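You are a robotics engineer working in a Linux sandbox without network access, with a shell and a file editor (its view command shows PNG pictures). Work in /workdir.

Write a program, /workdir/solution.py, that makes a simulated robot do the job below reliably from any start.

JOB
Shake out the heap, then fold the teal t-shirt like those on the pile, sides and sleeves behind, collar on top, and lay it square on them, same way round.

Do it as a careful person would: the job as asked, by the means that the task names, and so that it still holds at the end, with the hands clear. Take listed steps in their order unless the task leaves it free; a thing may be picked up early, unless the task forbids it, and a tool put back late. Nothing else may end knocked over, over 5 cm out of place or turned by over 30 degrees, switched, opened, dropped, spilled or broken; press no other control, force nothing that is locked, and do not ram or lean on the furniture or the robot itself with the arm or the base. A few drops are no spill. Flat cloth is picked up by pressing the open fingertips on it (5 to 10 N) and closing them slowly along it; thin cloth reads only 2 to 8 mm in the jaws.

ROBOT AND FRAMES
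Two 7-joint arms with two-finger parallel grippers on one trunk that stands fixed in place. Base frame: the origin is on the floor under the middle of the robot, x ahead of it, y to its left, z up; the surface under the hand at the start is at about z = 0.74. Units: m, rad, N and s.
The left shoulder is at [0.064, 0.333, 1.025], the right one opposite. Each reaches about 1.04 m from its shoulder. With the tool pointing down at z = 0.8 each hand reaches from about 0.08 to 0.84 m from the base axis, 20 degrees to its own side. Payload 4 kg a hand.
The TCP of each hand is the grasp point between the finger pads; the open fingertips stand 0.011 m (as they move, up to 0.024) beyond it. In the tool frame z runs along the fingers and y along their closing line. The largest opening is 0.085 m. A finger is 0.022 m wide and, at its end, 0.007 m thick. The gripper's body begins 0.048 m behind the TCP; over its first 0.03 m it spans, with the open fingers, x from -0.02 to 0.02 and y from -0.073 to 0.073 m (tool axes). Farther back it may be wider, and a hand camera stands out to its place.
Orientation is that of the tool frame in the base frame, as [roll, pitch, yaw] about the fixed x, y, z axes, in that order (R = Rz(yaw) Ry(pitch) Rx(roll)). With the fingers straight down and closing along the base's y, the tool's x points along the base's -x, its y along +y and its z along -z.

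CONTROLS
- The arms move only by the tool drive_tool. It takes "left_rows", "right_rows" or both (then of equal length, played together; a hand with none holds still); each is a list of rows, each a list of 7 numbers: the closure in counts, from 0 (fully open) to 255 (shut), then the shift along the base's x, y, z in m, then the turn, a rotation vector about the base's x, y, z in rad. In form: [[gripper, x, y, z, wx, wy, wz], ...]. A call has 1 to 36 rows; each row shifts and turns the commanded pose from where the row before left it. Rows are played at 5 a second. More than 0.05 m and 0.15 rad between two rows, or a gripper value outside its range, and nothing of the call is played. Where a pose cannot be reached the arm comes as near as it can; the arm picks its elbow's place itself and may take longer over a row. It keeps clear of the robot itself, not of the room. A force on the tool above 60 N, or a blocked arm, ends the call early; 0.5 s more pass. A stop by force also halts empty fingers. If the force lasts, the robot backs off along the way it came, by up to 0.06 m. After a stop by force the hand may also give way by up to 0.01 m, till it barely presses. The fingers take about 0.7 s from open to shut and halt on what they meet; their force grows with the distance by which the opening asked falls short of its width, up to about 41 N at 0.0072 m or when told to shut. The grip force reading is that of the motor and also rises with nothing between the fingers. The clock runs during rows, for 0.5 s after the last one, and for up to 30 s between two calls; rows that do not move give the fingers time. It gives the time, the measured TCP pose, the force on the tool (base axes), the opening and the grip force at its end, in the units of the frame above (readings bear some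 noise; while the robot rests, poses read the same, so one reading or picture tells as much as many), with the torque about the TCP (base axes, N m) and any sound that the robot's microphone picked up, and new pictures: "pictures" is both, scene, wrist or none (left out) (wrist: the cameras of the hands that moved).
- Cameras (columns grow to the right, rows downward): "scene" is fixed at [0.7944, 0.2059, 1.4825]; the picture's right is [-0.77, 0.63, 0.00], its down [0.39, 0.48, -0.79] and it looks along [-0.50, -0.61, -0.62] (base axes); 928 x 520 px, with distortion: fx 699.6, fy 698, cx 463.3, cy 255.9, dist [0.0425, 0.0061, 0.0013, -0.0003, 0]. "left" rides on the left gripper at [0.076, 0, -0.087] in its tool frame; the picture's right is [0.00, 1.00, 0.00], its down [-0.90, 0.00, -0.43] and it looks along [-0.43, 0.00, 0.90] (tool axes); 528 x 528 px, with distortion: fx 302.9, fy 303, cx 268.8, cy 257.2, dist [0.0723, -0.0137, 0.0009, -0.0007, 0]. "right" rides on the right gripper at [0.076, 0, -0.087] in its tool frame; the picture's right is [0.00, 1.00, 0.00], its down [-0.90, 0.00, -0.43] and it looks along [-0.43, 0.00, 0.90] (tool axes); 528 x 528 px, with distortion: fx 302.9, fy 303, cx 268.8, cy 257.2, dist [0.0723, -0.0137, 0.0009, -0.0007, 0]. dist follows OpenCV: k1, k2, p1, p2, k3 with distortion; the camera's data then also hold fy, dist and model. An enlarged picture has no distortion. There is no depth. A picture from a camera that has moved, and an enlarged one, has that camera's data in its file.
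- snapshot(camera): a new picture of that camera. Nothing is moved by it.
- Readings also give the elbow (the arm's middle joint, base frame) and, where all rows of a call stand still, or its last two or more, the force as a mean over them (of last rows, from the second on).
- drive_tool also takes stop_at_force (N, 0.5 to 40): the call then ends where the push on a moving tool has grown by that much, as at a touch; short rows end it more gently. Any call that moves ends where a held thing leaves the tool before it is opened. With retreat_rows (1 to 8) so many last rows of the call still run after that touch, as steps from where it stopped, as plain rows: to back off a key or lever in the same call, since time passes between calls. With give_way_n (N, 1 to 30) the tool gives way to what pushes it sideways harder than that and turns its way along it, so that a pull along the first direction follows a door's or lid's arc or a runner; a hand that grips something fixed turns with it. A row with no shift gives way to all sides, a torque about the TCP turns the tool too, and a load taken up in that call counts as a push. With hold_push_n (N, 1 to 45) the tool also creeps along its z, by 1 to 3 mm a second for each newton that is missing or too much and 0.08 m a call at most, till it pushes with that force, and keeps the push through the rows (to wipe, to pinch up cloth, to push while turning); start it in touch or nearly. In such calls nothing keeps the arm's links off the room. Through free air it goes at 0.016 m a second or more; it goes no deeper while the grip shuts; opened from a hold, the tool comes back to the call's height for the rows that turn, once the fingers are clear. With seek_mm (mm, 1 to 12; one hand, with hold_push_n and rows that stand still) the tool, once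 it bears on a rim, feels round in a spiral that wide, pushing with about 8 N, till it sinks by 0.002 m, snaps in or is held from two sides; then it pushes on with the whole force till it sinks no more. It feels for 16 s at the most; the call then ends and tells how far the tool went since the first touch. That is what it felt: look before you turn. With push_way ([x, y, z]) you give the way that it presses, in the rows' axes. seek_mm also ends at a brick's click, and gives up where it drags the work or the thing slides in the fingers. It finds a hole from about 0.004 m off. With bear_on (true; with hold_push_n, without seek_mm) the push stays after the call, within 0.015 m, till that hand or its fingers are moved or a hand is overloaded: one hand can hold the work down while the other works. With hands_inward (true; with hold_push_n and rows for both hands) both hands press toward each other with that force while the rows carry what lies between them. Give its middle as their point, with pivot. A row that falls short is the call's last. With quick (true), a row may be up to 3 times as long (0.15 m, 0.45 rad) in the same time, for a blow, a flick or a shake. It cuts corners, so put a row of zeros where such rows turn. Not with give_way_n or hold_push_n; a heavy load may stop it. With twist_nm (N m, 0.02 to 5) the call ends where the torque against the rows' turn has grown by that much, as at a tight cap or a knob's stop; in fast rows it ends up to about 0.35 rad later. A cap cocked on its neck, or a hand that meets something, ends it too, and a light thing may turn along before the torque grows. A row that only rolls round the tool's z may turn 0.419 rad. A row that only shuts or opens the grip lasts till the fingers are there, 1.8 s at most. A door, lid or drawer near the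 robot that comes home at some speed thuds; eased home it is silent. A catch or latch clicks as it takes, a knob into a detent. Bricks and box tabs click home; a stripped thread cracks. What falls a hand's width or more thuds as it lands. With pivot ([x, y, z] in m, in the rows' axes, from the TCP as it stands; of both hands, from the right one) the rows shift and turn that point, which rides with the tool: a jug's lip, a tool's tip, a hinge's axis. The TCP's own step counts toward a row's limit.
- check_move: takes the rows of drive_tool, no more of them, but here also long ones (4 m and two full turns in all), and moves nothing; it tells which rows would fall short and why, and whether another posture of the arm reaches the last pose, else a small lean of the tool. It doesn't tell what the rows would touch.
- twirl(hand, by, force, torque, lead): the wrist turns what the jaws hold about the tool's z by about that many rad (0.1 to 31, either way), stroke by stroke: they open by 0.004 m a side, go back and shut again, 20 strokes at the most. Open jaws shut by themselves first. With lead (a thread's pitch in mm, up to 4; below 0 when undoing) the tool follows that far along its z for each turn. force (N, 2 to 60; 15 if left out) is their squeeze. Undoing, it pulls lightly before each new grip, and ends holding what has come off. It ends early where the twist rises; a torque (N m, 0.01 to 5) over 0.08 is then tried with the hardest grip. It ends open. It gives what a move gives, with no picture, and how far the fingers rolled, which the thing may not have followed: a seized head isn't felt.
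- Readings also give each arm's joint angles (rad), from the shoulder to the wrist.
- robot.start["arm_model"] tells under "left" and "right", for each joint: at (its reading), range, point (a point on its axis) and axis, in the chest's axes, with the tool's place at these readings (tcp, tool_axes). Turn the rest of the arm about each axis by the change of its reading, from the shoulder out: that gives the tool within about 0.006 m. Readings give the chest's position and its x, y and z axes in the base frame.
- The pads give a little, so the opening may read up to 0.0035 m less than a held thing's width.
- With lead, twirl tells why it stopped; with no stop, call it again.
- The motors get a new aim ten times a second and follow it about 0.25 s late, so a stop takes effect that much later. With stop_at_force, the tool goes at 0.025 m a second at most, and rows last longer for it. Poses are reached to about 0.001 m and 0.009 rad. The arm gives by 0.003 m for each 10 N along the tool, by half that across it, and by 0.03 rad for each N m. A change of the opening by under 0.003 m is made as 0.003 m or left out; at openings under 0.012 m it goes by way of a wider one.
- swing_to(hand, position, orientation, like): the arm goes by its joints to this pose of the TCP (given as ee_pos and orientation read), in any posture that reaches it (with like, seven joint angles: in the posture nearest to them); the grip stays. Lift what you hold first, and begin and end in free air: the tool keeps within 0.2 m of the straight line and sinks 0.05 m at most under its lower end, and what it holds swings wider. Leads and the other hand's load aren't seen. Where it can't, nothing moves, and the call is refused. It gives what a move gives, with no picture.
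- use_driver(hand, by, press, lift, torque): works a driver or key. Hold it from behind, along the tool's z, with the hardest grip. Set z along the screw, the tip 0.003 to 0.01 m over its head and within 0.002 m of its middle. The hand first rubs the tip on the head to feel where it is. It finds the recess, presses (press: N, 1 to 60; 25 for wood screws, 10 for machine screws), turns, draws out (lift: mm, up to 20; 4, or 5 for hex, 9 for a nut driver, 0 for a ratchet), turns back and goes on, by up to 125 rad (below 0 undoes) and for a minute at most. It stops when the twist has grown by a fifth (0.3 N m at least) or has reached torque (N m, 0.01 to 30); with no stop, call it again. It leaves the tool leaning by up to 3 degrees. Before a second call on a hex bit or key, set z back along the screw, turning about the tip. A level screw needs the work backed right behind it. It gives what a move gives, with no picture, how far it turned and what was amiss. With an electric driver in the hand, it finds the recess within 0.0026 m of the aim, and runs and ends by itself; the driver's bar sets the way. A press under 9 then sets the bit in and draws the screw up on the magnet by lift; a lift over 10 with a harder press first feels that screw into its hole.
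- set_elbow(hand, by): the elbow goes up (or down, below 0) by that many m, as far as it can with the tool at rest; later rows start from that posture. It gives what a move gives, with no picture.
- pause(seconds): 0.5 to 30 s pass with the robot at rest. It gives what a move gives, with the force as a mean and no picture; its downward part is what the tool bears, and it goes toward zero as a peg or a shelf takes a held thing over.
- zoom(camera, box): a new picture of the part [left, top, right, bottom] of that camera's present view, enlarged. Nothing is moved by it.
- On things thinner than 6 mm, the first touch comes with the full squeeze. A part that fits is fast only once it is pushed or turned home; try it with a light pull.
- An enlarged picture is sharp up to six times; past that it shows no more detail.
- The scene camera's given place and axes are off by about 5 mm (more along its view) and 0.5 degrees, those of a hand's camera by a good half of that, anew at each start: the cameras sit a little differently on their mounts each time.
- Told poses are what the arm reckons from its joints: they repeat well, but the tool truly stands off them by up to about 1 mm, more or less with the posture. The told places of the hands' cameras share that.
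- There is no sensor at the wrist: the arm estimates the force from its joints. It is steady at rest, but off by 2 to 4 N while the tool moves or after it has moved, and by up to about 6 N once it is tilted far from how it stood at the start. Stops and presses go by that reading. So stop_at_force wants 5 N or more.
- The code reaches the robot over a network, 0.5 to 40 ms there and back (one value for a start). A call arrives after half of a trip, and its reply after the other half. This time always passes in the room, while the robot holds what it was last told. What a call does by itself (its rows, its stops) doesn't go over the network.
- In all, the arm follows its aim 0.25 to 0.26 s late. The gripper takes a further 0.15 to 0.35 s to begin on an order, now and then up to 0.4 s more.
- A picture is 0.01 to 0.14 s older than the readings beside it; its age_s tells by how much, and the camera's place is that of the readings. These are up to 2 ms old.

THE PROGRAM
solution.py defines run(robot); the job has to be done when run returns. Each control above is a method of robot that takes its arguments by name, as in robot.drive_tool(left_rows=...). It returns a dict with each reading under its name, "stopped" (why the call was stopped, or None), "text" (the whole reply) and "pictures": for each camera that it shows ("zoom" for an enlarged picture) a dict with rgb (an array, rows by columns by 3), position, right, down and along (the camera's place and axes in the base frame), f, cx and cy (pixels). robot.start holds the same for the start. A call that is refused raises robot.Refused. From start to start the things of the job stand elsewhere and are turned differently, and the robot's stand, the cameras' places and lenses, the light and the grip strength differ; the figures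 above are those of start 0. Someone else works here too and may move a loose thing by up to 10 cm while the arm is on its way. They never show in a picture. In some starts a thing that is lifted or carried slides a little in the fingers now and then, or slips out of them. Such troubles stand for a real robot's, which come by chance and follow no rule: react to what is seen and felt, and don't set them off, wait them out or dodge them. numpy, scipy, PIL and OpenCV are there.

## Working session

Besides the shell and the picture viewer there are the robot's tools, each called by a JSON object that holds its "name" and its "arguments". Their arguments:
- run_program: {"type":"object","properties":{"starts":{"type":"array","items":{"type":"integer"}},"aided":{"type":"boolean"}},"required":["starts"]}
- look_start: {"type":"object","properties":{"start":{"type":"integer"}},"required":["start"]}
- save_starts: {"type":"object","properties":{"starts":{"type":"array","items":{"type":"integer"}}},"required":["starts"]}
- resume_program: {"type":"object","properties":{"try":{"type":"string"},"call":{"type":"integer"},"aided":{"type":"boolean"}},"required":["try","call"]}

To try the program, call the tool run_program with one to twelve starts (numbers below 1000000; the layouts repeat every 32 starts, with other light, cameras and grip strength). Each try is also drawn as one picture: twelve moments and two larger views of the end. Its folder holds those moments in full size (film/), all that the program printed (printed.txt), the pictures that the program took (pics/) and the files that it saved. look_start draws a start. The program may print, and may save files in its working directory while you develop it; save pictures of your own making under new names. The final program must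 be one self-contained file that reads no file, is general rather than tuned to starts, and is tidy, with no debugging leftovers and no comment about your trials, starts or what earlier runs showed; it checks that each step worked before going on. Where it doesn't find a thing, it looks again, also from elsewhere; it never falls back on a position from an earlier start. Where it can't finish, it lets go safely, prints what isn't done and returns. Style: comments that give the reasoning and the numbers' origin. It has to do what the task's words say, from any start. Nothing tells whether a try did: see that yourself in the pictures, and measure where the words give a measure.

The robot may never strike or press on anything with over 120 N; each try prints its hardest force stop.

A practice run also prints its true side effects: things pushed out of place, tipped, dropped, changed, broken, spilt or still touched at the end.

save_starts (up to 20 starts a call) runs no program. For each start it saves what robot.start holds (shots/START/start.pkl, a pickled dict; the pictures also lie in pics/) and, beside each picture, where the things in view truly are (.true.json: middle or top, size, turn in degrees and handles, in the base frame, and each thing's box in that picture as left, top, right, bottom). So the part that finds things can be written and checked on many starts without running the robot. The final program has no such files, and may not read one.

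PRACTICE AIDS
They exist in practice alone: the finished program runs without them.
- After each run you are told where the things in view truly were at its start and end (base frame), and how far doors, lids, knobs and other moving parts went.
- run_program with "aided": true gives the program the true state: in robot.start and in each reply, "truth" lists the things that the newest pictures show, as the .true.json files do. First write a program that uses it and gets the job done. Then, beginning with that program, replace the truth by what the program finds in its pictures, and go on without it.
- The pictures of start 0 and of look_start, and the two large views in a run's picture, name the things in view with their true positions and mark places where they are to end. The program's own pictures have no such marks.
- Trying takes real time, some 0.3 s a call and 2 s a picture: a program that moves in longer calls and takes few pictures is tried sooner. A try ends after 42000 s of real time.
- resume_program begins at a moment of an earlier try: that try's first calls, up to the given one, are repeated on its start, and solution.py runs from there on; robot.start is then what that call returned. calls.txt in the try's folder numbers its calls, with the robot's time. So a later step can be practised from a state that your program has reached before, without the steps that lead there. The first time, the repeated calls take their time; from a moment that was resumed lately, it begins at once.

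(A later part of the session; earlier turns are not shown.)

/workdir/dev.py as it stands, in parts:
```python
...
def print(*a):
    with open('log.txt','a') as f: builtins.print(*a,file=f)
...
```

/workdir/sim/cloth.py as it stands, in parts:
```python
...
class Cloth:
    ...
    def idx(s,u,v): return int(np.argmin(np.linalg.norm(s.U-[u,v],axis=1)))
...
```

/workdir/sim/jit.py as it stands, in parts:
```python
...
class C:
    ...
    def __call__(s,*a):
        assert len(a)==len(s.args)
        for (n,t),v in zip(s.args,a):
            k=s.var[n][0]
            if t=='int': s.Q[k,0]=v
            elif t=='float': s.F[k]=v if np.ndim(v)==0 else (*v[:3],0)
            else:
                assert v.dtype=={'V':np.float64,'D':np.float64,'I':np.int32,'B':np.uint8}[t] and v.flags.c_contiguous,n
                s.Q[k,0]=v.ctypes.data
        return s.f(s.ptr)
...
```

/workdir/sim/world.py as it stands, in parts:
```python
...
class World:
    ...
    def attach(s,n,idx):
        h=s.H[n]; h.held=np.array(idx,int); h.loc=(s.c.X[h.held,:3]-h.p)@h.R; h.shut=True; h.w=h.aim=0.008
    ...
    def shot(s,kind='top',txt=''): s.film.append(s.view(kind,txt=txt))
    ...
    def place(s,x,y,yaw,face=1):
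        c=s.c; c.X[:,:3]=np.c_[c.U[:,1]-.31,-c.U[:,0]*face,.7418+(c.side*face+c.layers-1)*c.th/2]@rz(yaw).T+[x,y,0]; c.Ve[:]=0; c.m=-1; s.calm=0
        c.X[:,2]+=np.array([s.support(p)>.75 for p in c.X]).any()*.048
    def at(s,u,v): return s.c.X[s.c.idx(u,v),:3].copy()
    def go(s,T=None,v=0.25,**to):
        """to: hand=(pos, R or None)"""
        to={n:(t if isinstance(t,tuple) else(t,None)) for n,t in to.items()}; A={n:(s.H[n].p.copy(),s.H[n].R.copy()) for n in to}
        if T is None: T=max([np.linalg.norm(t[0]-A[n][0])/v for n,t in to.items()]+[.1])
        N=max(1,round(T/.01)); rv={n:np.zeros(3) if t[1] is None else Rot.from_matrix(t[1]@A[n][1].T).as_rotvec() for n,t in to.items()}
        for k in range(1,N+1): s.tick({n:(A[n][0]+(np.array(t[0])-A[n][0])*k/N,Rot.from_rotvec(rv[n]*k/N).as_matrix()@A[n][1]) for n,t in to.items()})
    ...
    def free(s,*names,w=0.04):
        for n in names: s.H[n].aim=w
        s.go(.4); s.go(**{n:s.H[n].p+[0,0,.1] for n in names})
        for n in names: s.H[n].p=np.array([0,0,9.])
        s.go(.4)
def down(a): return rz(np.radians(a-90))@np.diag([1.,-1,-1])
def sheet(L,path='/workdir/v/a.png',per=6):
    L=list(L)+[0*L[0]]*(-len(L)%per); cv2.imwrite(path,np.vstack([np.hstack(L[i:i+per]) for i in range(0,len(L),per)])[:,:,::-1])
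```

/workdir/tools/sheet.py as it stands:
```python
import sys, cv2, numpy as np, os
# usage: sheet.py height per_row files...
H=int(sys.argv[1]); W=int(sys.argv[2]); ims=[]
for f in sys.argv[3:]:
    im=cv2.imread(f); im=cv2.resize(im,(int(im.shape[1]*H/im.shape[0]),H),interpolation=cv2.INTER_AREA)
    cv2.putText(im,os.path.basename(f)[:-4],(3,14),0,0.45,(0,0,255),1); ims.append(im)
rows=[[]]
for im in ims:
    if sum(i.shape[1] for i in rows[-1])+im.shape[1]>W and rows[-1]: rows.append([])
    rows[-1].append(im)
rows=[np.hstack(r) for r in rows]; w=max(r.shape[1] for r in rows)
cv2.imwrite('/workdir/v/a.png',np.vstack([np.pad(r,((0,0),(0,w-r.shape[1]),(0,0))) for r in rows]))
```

View /workdir/runs/008_start11/film.png

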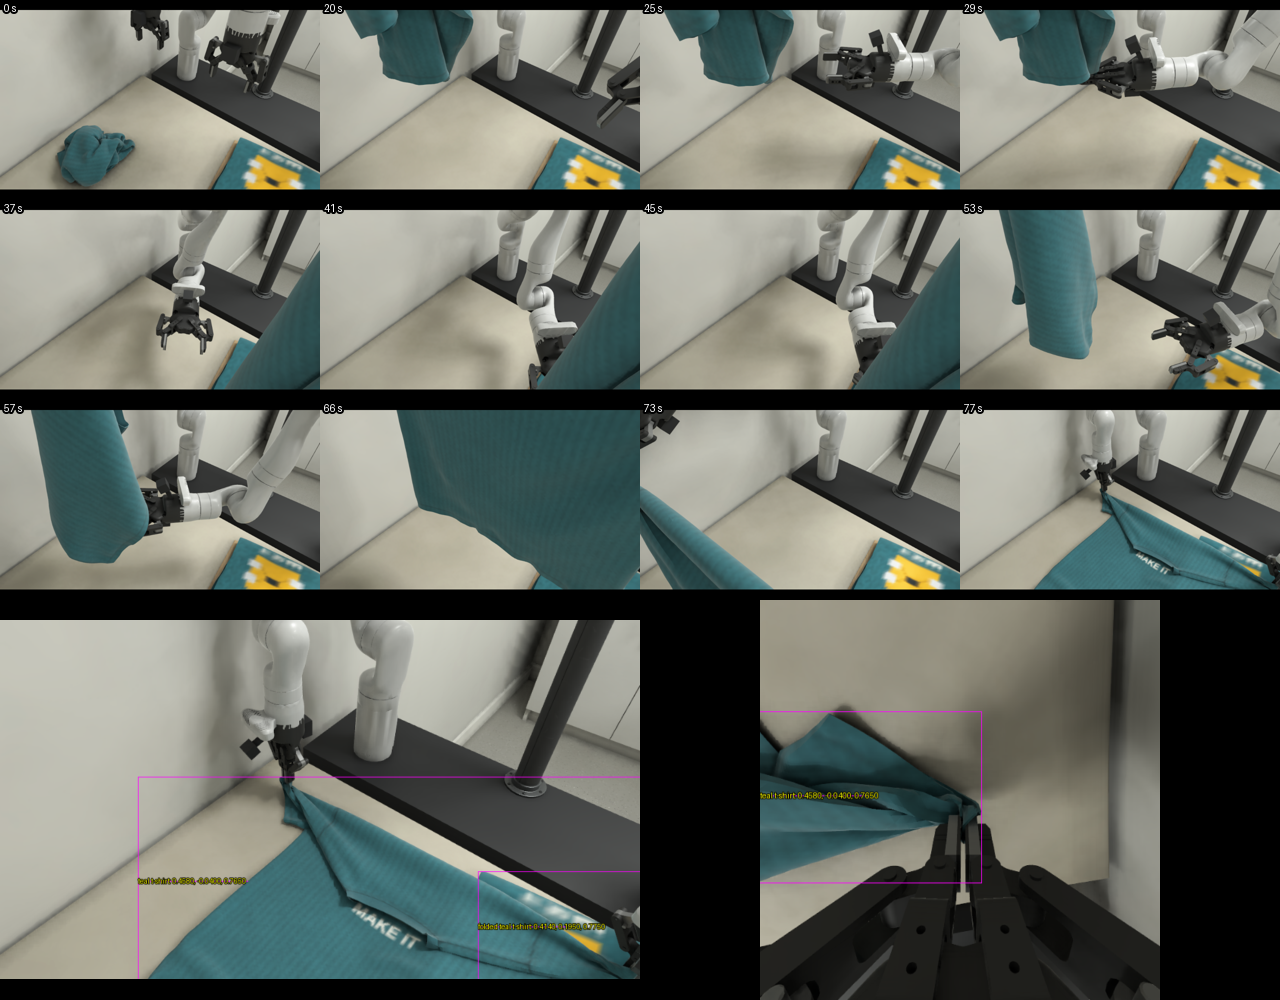

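View /workdir/start0/pics/000_scene.png

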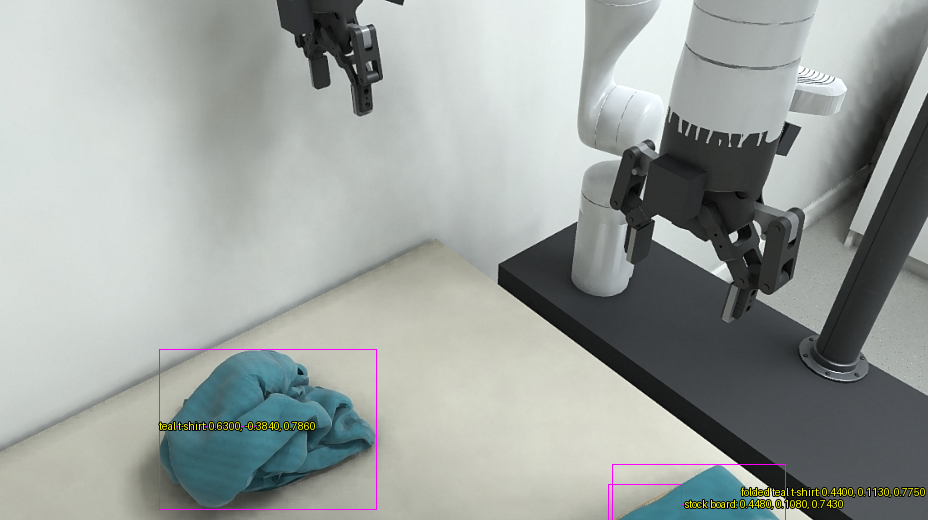

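```bash
cd /workdir; grep -E '^#|    T' runs/008_start20/log.txt | cut -c1-170; ls runs/008_start20/pics/*.png | xargs -n1 basename | tr '\n' ' '; python tools/sheet.py 420 1700 runs/008_start11/pics/024_*.png runs/008_start11/pics/023_scene.png $(ls runs/008_start20/pics/*right.png | tail -6)
```

```text
#1 drive_tool t=3.4 wall=11 stop=None
    T [[0.546, -0.216, 0.742], [0.568, -0.245, 0.741], [0.515, -0.292, 0.77], [0.521, -0.279, 0.744]] [0.664, -0.338, 0.818] 0.13 0.881
#2 swing_to t=8.0 wall=24 stop=None
    T [[0.546, -0.216, 0.742], [0.568, -0.245, 0.741], [0.515, -0.292, 0.77], [0.521, -0.279, 0.744]] [0.664, -0.338, 0.818] 0.13 0.881
#3 swing_to t=10.6 wall=32 stop=None
    T [[0.546, -0.216, 0.742], [0.568, -0.245, 0.741], [0.515, -0.292, 0.77], [0.521, -0.279, 0.744]] [0.664, -0.338, 0.818] 0.13 0.881
#4 drive_tool t=13.3 wall=147 stop=None
    T [[0.546, -0.215, 0.742], [0.568, -0.245, 0.741], [0.514, -0.292, 0.77], [0.52, -0.279, 0.744]] [0.669, -0.341, 0.812] 0.13 0.86
000_left.png 000_right.png 000_scene.png 
```

View /workdir/v/a.png

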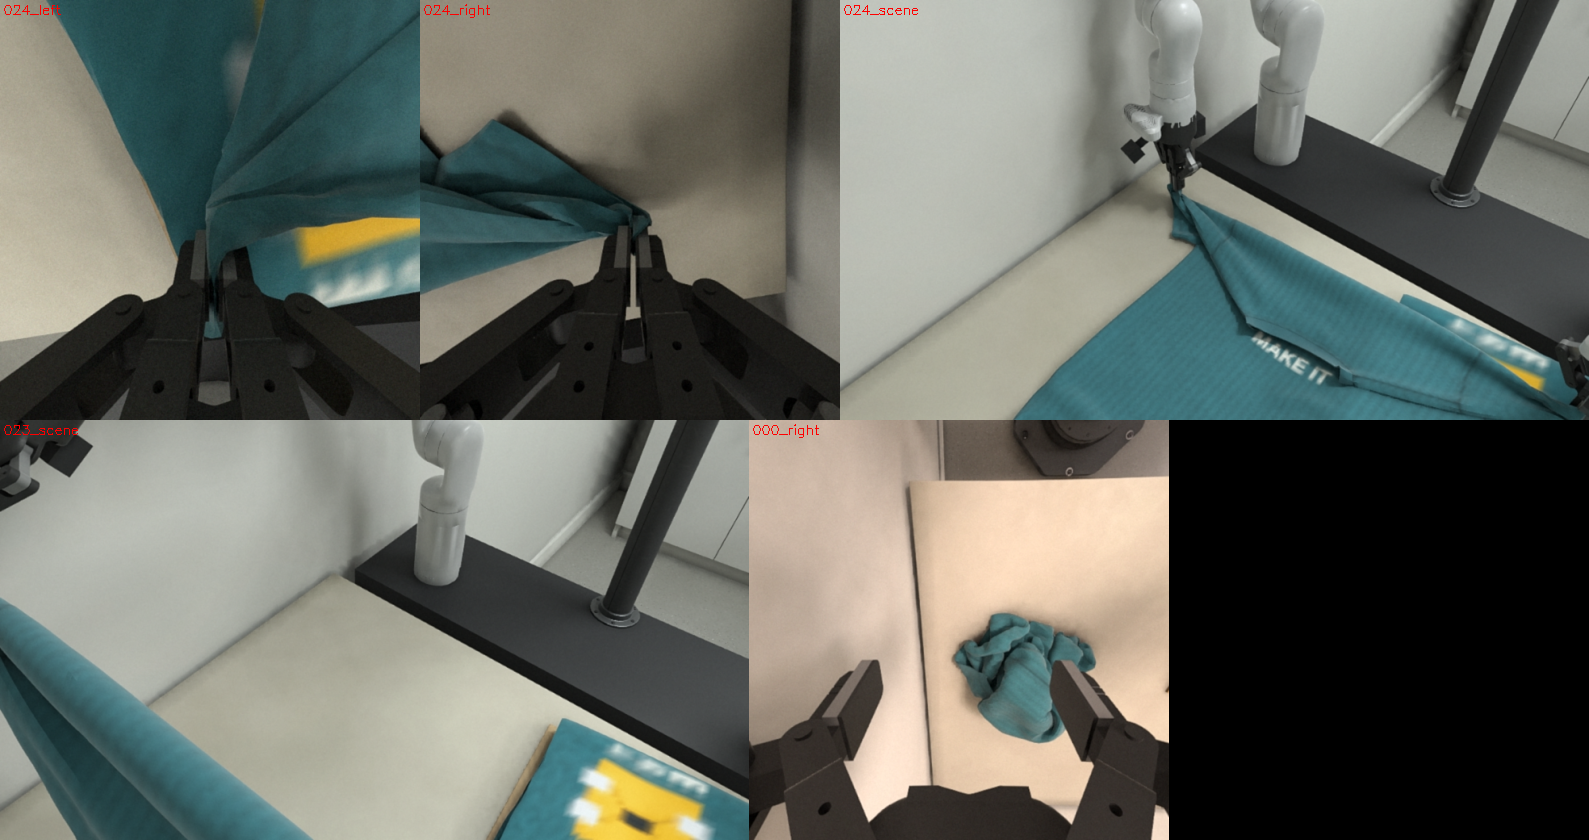

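```bash
cd /workdir; for r in runs/008_start{24,3,7,19,27,28,29,30,31} runs/007_start*; do echo == $r $(tail -1 $r/calls.txt) $(grep -c '^#' $r/log.txt); done; grep -E '^#|    T|left|right' runs/008_start24/log.txt | cut -c1-150 | tail -40
```

```text
== runs/008_start24 22 73.7 s drive_tool 22
== runs/008_start3 4 12.2 s drive_tool 4
== runs/008_start7 10 28.6 s drive_tool 10
== runs/008_start19 4 12.0 s drive_tool 4
== runs/008_start27 4 11.9 s drive_tool 4
== runs/008_start28 4 12.5 s drive_tool 4
== runs/008_start29 4 13.6 s drive_tool 4
== runs/008_start30 10 28.2 s drive_tool 10
== runs/008_start31 14 43.3 s drive_tool 14
== runs/007_start11 25 63.7 s drive_tool 25
== runs/007_start19 27 63.6 s drive_tool 27
== runs/007_start20 28 65.4 s drive_tool 28
== runs/007_start24 27 60.2 s drive_tool 27
== runs/007_start27 27 60.7 s drive_tool 27
== runs/007_start28 27 65.2 s drive_tool 27
== runs/007_start29 27 63.2 s drive_tool 27
== runs/007_start3 25 62.9 s drive_tool 25
== runs/007_start30 27 66.1 s drive_tool 27
== runs/007_start31 27 55.0 s drive_tool 27
== runs/007_start4 28 64.4 s drive_tool 28
== runs/007_start7 27 64.1 s drive_tool 27
    right [0.6134, 0.2425, 1.3021] w 0.085 F [-2.3, -1.4, -1.1] q [0.86, 0.46, 0.1, 1.43, 0.09, -0.32, -0.12]
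    T [[0.68, 0.224, 1.286], [0.589, 0.201, 1.681], [0.635, 0.21, 1.201], [0.69, 0.207, 0.961]] [0.62, 0.214, 1.039] 0.07 1.724
#14 drive_tool t=46.7 wall=1693 stop=None
    left [0.6, 0.1995, 1.6997] w 0.0023 F [0.5, 0.4, -3.4] q [0.05, 0.18, -0.35, 0.43, 0.19, 0.97, -0.04]
    right [0.6135, 0.2424, 1.3018] w 0.0051 F [-2.4, -1.7, -1.2] q [0.87, 0.46, 0.1, 1.43, 0.08, -0.32, -0.12]
    T [[0.673, 0.245, 1.288], [0.589, 0.201, 1.681], [0.625, 0.235, 1.197], [0.681, 0.238, 0.961]] [0.613, 0.216, 1.042] 0.07 1.724
#15 drive_tool t=51.8 wall=1873 stop=None
    left [0.5578, 0.0514, 1.5199] w 0.0023 F [-0.1, -4.6, -2.1] q [0.11, 0.08, -0.46, 0.88, 0.08, 0.97, -0.04]
    right [0.5595, -0.3921, 1.5209] w 0.0039 F [2.5, 8.3, -2.5] q [2.05, 0.18, 2.56, 1.08, -0.48, 1.03, 0.3]
    T [[0.605, -0.2, 1.168], [0.542, 0.059, 1.506], [0.635, -0.442, 1.374], [0.622, -0.357, 1.159]] [0.477, -0.413, 1.276] 0.15 1.563
#16 drive_tool t=55.1 wall=1953 stop=None
    left [0.5599, 0.0538, 1.5199] w 0.0023 F [-0.4, -6.5, -3.3] q [0.1, 0.08, -0.47, 0.88, 0.1, 0.98, -0.04]
    right [0.5609, -0.3939, 1.5198] w 0.0039 F [2.3, 9.0, -2.6] q [2.07, 0.17, 2.56, 1.07, -0.44, 1.03, 0.27]
    T [[0.608, -0.198, 1.17], [0.544, 0.061, 1.506], [0.645, -0.334, 1.321], [0.62, -0.378, 1.155]] [0.478, -0.428, 1.277] 0.15 1.562
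#17 drive_tool t=58.2 wall=2042 stop=None
    left [0.7588, 0.0533, 1.2012] w 0.0023 F [-0.5, -4.0, -0.4] q [0.19, 0.47, -0.31, 1.19, 0.31, 0.54, -0.2]
    right [0.7602, -0.3957, 1.1986] w 0.0039 F [0.8, 7.2, -0.1] q [2.54, -0.39, 2.45, 1.4, 0.57, 0.51, -0.39]
    T [[0.824, -0.192, 0.847], [0.74, 0.06, 1.192], [0.838, -0.335, 0.988], [0.785, -0.386, 0.826]] [0.666, -0.426, 0.97] 0.14 1.247
#18 drive_tool t=62.6 wall=2184 stop=None
    left [0.282, 0.0574, 0.7912] w 0.0023 F [0.2, -6.9, -1.0] q [0.63, 0.57, -0.35, 2.15, 0.44, 0.47, -0.43]
    right [0.281, -0.3959, 0.7913] w 0.0039 F [0.7, 7.4, 1.0] q [2.68, -0.42, 3.05, 2.53, 0.19, 0.2, -0.09]
    > the right upper arm leant on something, up to 26 N
    T [[0.604, -0.211, 0.742], [0.27, 0.072, 0.803], [0.473, -0.396, 0.775], [0.536, -0.445, 0.741]] [0.32, -0.43, 0.742] 0.32 0.84
#19 drive_tool t=67.5 wall=2299 stop=None
    left [0.5498, 0.0593, 1.3283] w 0.085 F [1.3, -0.8, -1.3] q [0.39, 0.45, -0.37, 0.44, 0.24, 1.8, -0.06]
    right [0.5484, -0.3967, 1.3287] w 0.085 F [-0.7, 0.6, -1.5] q [2.49, -0.24, 2.42, 0.81, 0.23, 1.67, -0.08]
    T [[0.601, -0.208, 0.742], [0.316, -0.007, 0.754], [0.477, -0.398, 0.772], [0.537, -0.447, 0.741]] [0.32, -0.429, 0.742] 0.32 0.844
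#20 drive_tool t=69.5 wall=2304 stop=None
    left [0.45, 0.0557, 1.2497] w 0.085 F [-0.5, 0.8, -1.5] q [0.4, 0.36, -0.41, 0.8, 0.18, 1.83, -0.1]
    right [0.4514, -0.394, 1.25] w 0.085 F [-0.5, 1.3, 1.9] q [2.36, -0.12, 2.47, 1.12, 0.08, 1.75, -0.02]
    T [[0.601, -0.208, 0.742], [0.316, -0.007, 0.754], [0.477, -0.398, 0.772], [0.537, -0.447, 0.741]] [0.32, -0.429, 0.742] 0.32 0.844
#21 drive_tool t=71.7 wall=2309 stop=None
    left [0.4501, 0.0557, 1.2497] w 0.085 F [-1.1, 0.8, -0.7] q [0.4, 0.36, -0.41, 0.8, 0.18, 1.83, -0.1]
    right [0.4513, -0.3809, 0.9014] w 0.085 F [-0.6, -1.8, 2.5] q [2.52, -0.43, 2.54, 1.92, 0.31, 0.88, -0.26]
    T [[0.601, -0.208, 0.742], [0.316, -0.007, 0.754], [0.477, -0.398, 0.772], [0.537, -0.447, 0.741]] [0.32, -0.429, 0.742] 0.32 0.844
#22 drive_tool t=73.7 wall=2313 stop=stopped in row 3 (right hand): the arm was blocked (upper arm on something outside); the commanded pose is now th
    left [0.4501, 0.0557, 1.2496] w 0.085 F [0.4, 1.8, -0.2] q [0.4, 0.36, -0.41, 0.8, 0.18, 1.83, -0.1]
    right [0.4588, -0.3797, 0.8611] w 0.085 F [0.6, 0.8, -0.8] q [2.59, -0.5, 2.61, 1.98, 0.4, 0.74, -0.33]
    > the right upper arm leant on something, up to 69 N
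    T [[0.601, -0.208, 0.742], [0.316, -0.007, 0.754], [0.477, -0.398, 0.772], [0.537, -0.447, 0.741]] [0.32, -0.429, 0.742] 0.32 0.844
```

View /workdir/runs/008_start24/film.png

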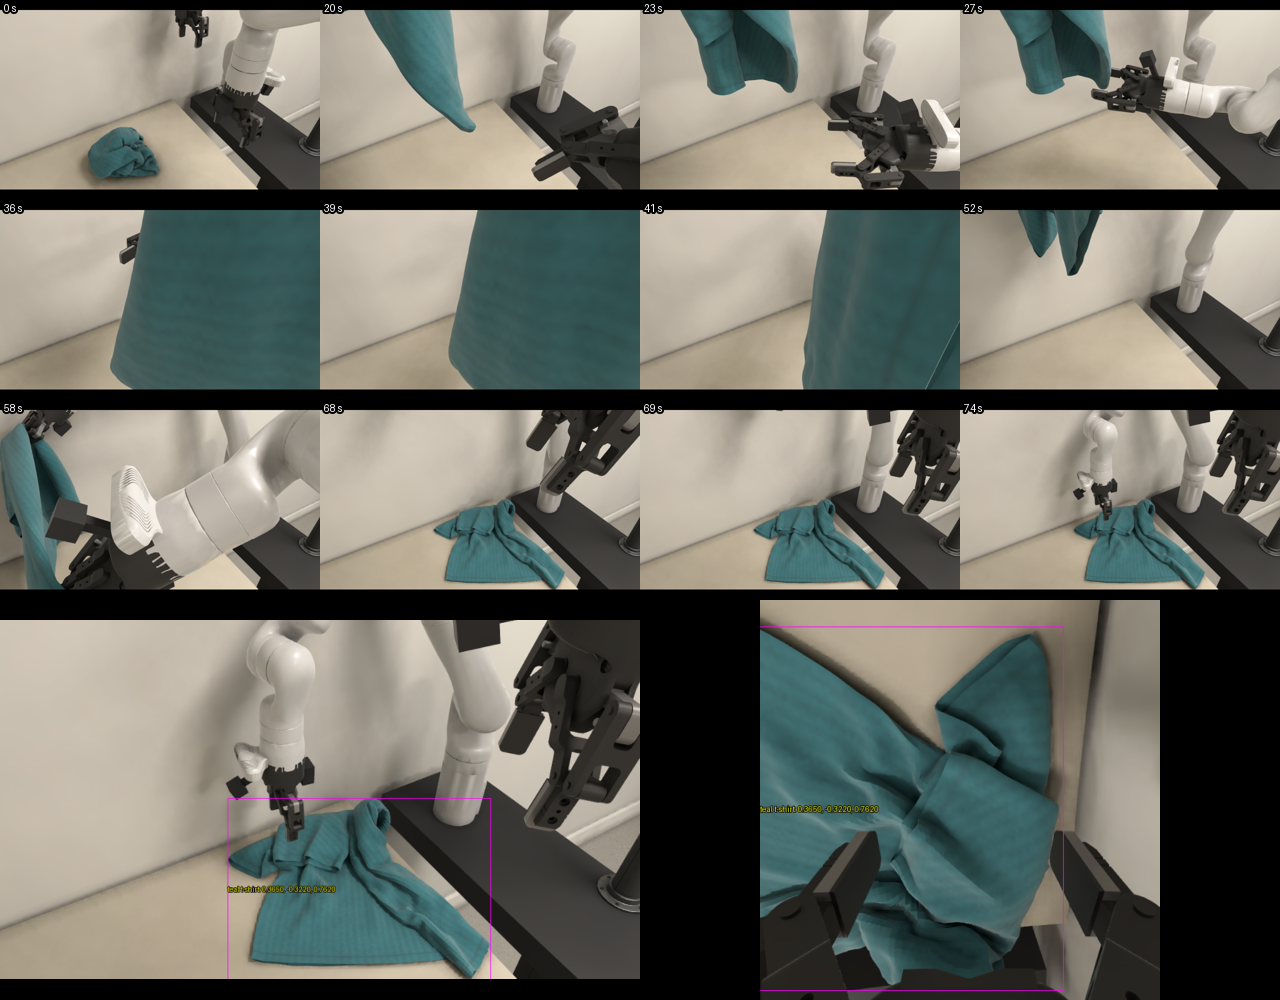

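```bash
cd /workdir/sim; cat > t3.py <<'E'
from world import *
from multiprocessing import Pool
A=np.array
def job(a):
    c,layers=a; w=World(wall=-2,pile=(.43,.9,0),c=c,layers=layers,h=.0115 if layers==1 else .014); w.c.hi[0]=9
    def hold(n,uv,R):
        h=w.H[n]; h.p=w.at(*uv); h.R=R; w.attach(n,np.where(np.linalg.norm(w.c.U-uv,axis=1)<.016)[0])
    w.place(.3,-.05,0,1); hold('left',(-.335,.47),down(0)); hold('right',(.335,.47),down(0))
    w.go(left=A([.56,.28,1.51]),right=A([.56,-.38,1.51]),v=.4)
    for z in(1.39,1.51,1.39,1.51): w.go(.2,left=A([.56,.28,z]),right=A([.56,-.38,z]))
    w.go(2.); o=[c,layers,w.at(0,.606).round(3),w.at(.23,0).round(3),w.at(-.23,0).round(3),w.c.X[:,2].max().round(3)]; w.shot('side',f'{c} {layers}')
    w.go(left=A([.76,.28,1.19]),right=A([.76,-.38,1.19])); w.go(left=A([.29,.28,.785]),right=A([.29,-.38,.785])); w.go(.5); w.shot('side'); o+=[w.at(0,.606).round(3)]
    w.free('left','right'); X=w.c.X; o+=[X[abs(X[:,1]+.05)<.1,2].max().round(3)]
    w.place(.5,0,0,1); hold('left',(.22,.01),down(45)); w.go(left=(A([.6,.2,1.69]),None),v=.4); w.go(3.); w.shot('side')
    p=w.H['left'].p; o+=[[(np.linalg.norm((w.at(*uv)-p)[:2]).round(3),(p[2]-w.at(*uv)[2]).round(3)) for uv in((-.23,0),(.347,.47),(-.347,.47),(0,.606))]]
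    print(*o,flush=True); return w.film
with Pool(2) as p: R=p.map(job,[(c,l) for l in(1,2) for c in(.012,.016,.02,.026)],1)
sheet(sum(R,[]))
E
time python t3.py | sed 's/np.float64//g'
```

```text
0.016 1 [ 0.57  -0.054  1.358] [ 0.544 -0.281  1.012] [0.556 0.176 1.011] 1.51 [ 0.421 -0.054  0.744] 0.745 [((0.098), (0.428)), ((0.063), (0.519)), ((0.052), (0.738)), ((0.009), (0.637))]
0.012 1 [ 0.563 -0.054  1.36 ] [ 0.541 -0.284  1.014] [0.553 0.173 1.012] 1.51 [ 0.418 -0.054  0.744] 0.748 [((0.073), (0.431)), ((0.05), (0.521)), ((0.067), (0.738)), ((0.044), (0.636))]
0.02 1 [ 0.574 -0.054  1.358] [ 0.555 -0.285  1.013] [0.584 0.172 1.013] 1.51 [ 0.413 -0.054  0.744] 0.751 [((0.075), (0.424)), ((0.09), (0.515)), ((0.088), (0.738)), ((0.08), (0.631))]
0.026 1 [ 0.583 -0.054  1.359] [ 0.547 -0.284  1.014] [0.571 0.172 1.013] 1.51 [ 0.419 -0.054  0.744] 0.766 [((0.097), (0.426)), ((0.018), (0.513)), ((0.039), (0.736)), ((0.097), (0.634))]
0.012 2 [ 0.579 -0.05   1.354] [ 0.555 -0.279  1.017] [0.547 0.179 1.017] 1.511 [ 0.408 -0.05   0.747] 0.759 [((0.068), (0.435)), ((0.046), (0.522)), ((0.094), (0.737)), ((0.019), (0.641))]
0.016 2 [ 0.561 -0.05   1.352] [ 0.551 -0.28   1.017] [0.55  0.179 1.017] 1.511 [ 0.407 -0.05   0.747] 0.76 [((0.064), (0.433)), ((0.07), (0.522)), ((0.068), (0.74)), ((0.061), (0.638))]
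0.02 2 [ 0.541 -0.05   1.359] [ 0.568 -0.279  1.017] [0.565 0.178 1.016] 1.512 [ 0.392 -0.051  0.743] 0.755 [((0.108), (0.419)), ((0.097), (0.518)), ((0.078), (0.739)), ((0.088), (0.635))]
0.026 2 [ 0.624 -0.05   1.365] [ 0.558 -0.278  1.017] [0.559 0.177 1.017] 1.511 [ 0.409 -0.05   0.747] 0.757 [((0.118), (0.418)), ((0.145), (0.502)), ((0.097), (0.737)), ((0.089), (0.636))]
real	2m1.742s
user	3m47.946s
sys	0m0.334s
```

View /workdir/v/a.png

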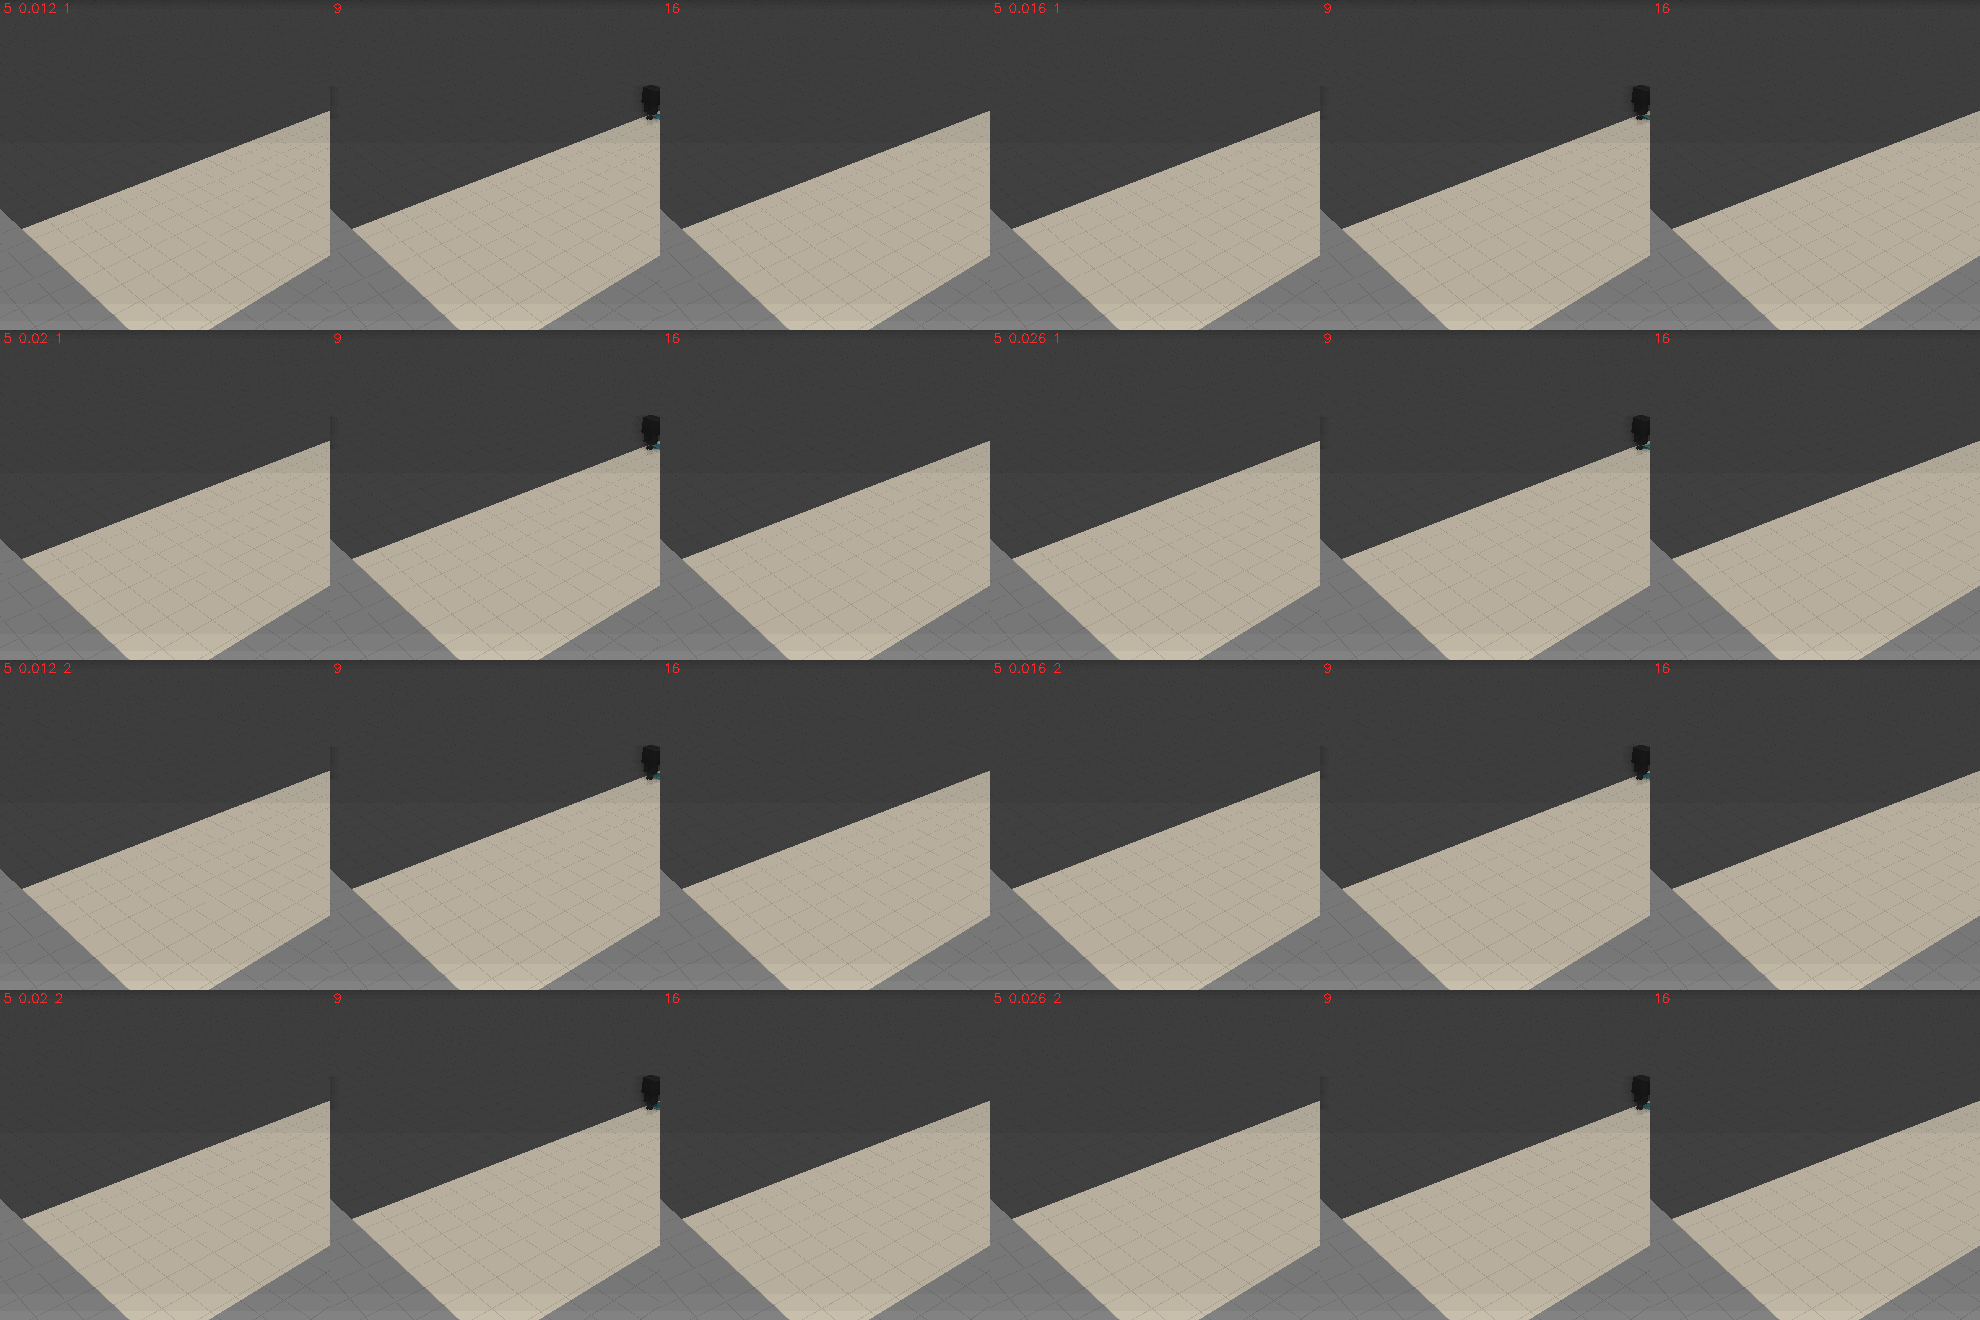

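```bash
cd /workdir/sim; cat > t4.py <<'E'
from world import *
from multiprocessing import Pool
A=np.array
def hold(w,n,uv,R,r=.015):
    h=w.H[n]; h.p=w.at(*uv)+[0,0,.012]; h.R=R; w.attach(n,np.where(np.linalg.norm(w.c.U-w.c.U[w.c.idx(*uv)],axis=1)<r)[0])
def job(a):
    c,uv,mode=a; w=World(wall=-.55,pile=(.43,.9,0),c=c); w.c.lo[1]=-9
    w.place(.5,-.2,-np.pi/2,1); s=1 if w.at(.2,0)[0]>.5 else -1
    H=(.215*s,.02); S=(uv[0]*s,uv[1]); hold(w,'left',H,down(0)); hold(w,'right',S,down(0))
    off={n:w.H[n].p*[1,1,0]-[.72,0,0] for n in w.H}; d=np.linalg.norm(off['left']-off['right'])
    both=lambda x,z:dict(left=A([x,.09,z]),right=A([x,.09-d+.003,z]))
    w.go(**both(.7,1.0),v=.3); w.go(**both(.78,1.45),v=.3); w.go(1.); w.shot('side',f'{c} {uv}')
    L=.58+uv[0]-.222
    w.go(**both(.80,.74+L)); w.go(**both(.80-L*.5-.02,.74+L*.5)); w.shot('side'); w.go(**both(.8-L+.06,.83)); w.go(.3); w.shot()
    xc=w.at(0,.3)[0]; yl,yr=w.H['left'].p[1],w.H['right'].p[1]
    P=lambda ul,ur,zl,zr:dict(left=A([xc-ul,yl,.74+zl]),right=A([xc-ur,yr,.74+zr]))
    ul,ur=.143*2-.215-.012,.143*2-uv[0]-.012
    if mode==0: w.go(**P(.143,.143,.075,uv[0]-.143)); w.go(**P(ul,ur,.03,.03))
    if mode==1: w.go(**P(.143,.143,.075,uv[0]-.143)); w.go(**P(.1,-.06,.09,.15)); w.go(.3); w.go(**P(ul,ur,.03,.03))
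    w.free('left','right'); w.go(.5); w.shot(); w.shot('side'); w.shot('back')
    return w.film
with Pool(2) as p: R=p.map(job,[(c,uv,m) for uv,m in(((.215,.555),0),((.215,.555),1),((.28,.505),0),((.32,.47),0)) for c in(.018,.026)][int(sys.argv[1]):int(sys.argv[2])],1)
sheet(sum(R,[]))
E
time python t4.py 0 8; python -c "
import cv2; a=cv2.imread('/workdir/v/a.png'); cv2.imwrite('/workdir/v/a.png',cv2.resize(a,None,fx=.7,fy=.7,interpolation=cv2.INTER_AREA))"
```

```text
real	1m22.822s
user	2m9.303s
sys	0m0.501s
```

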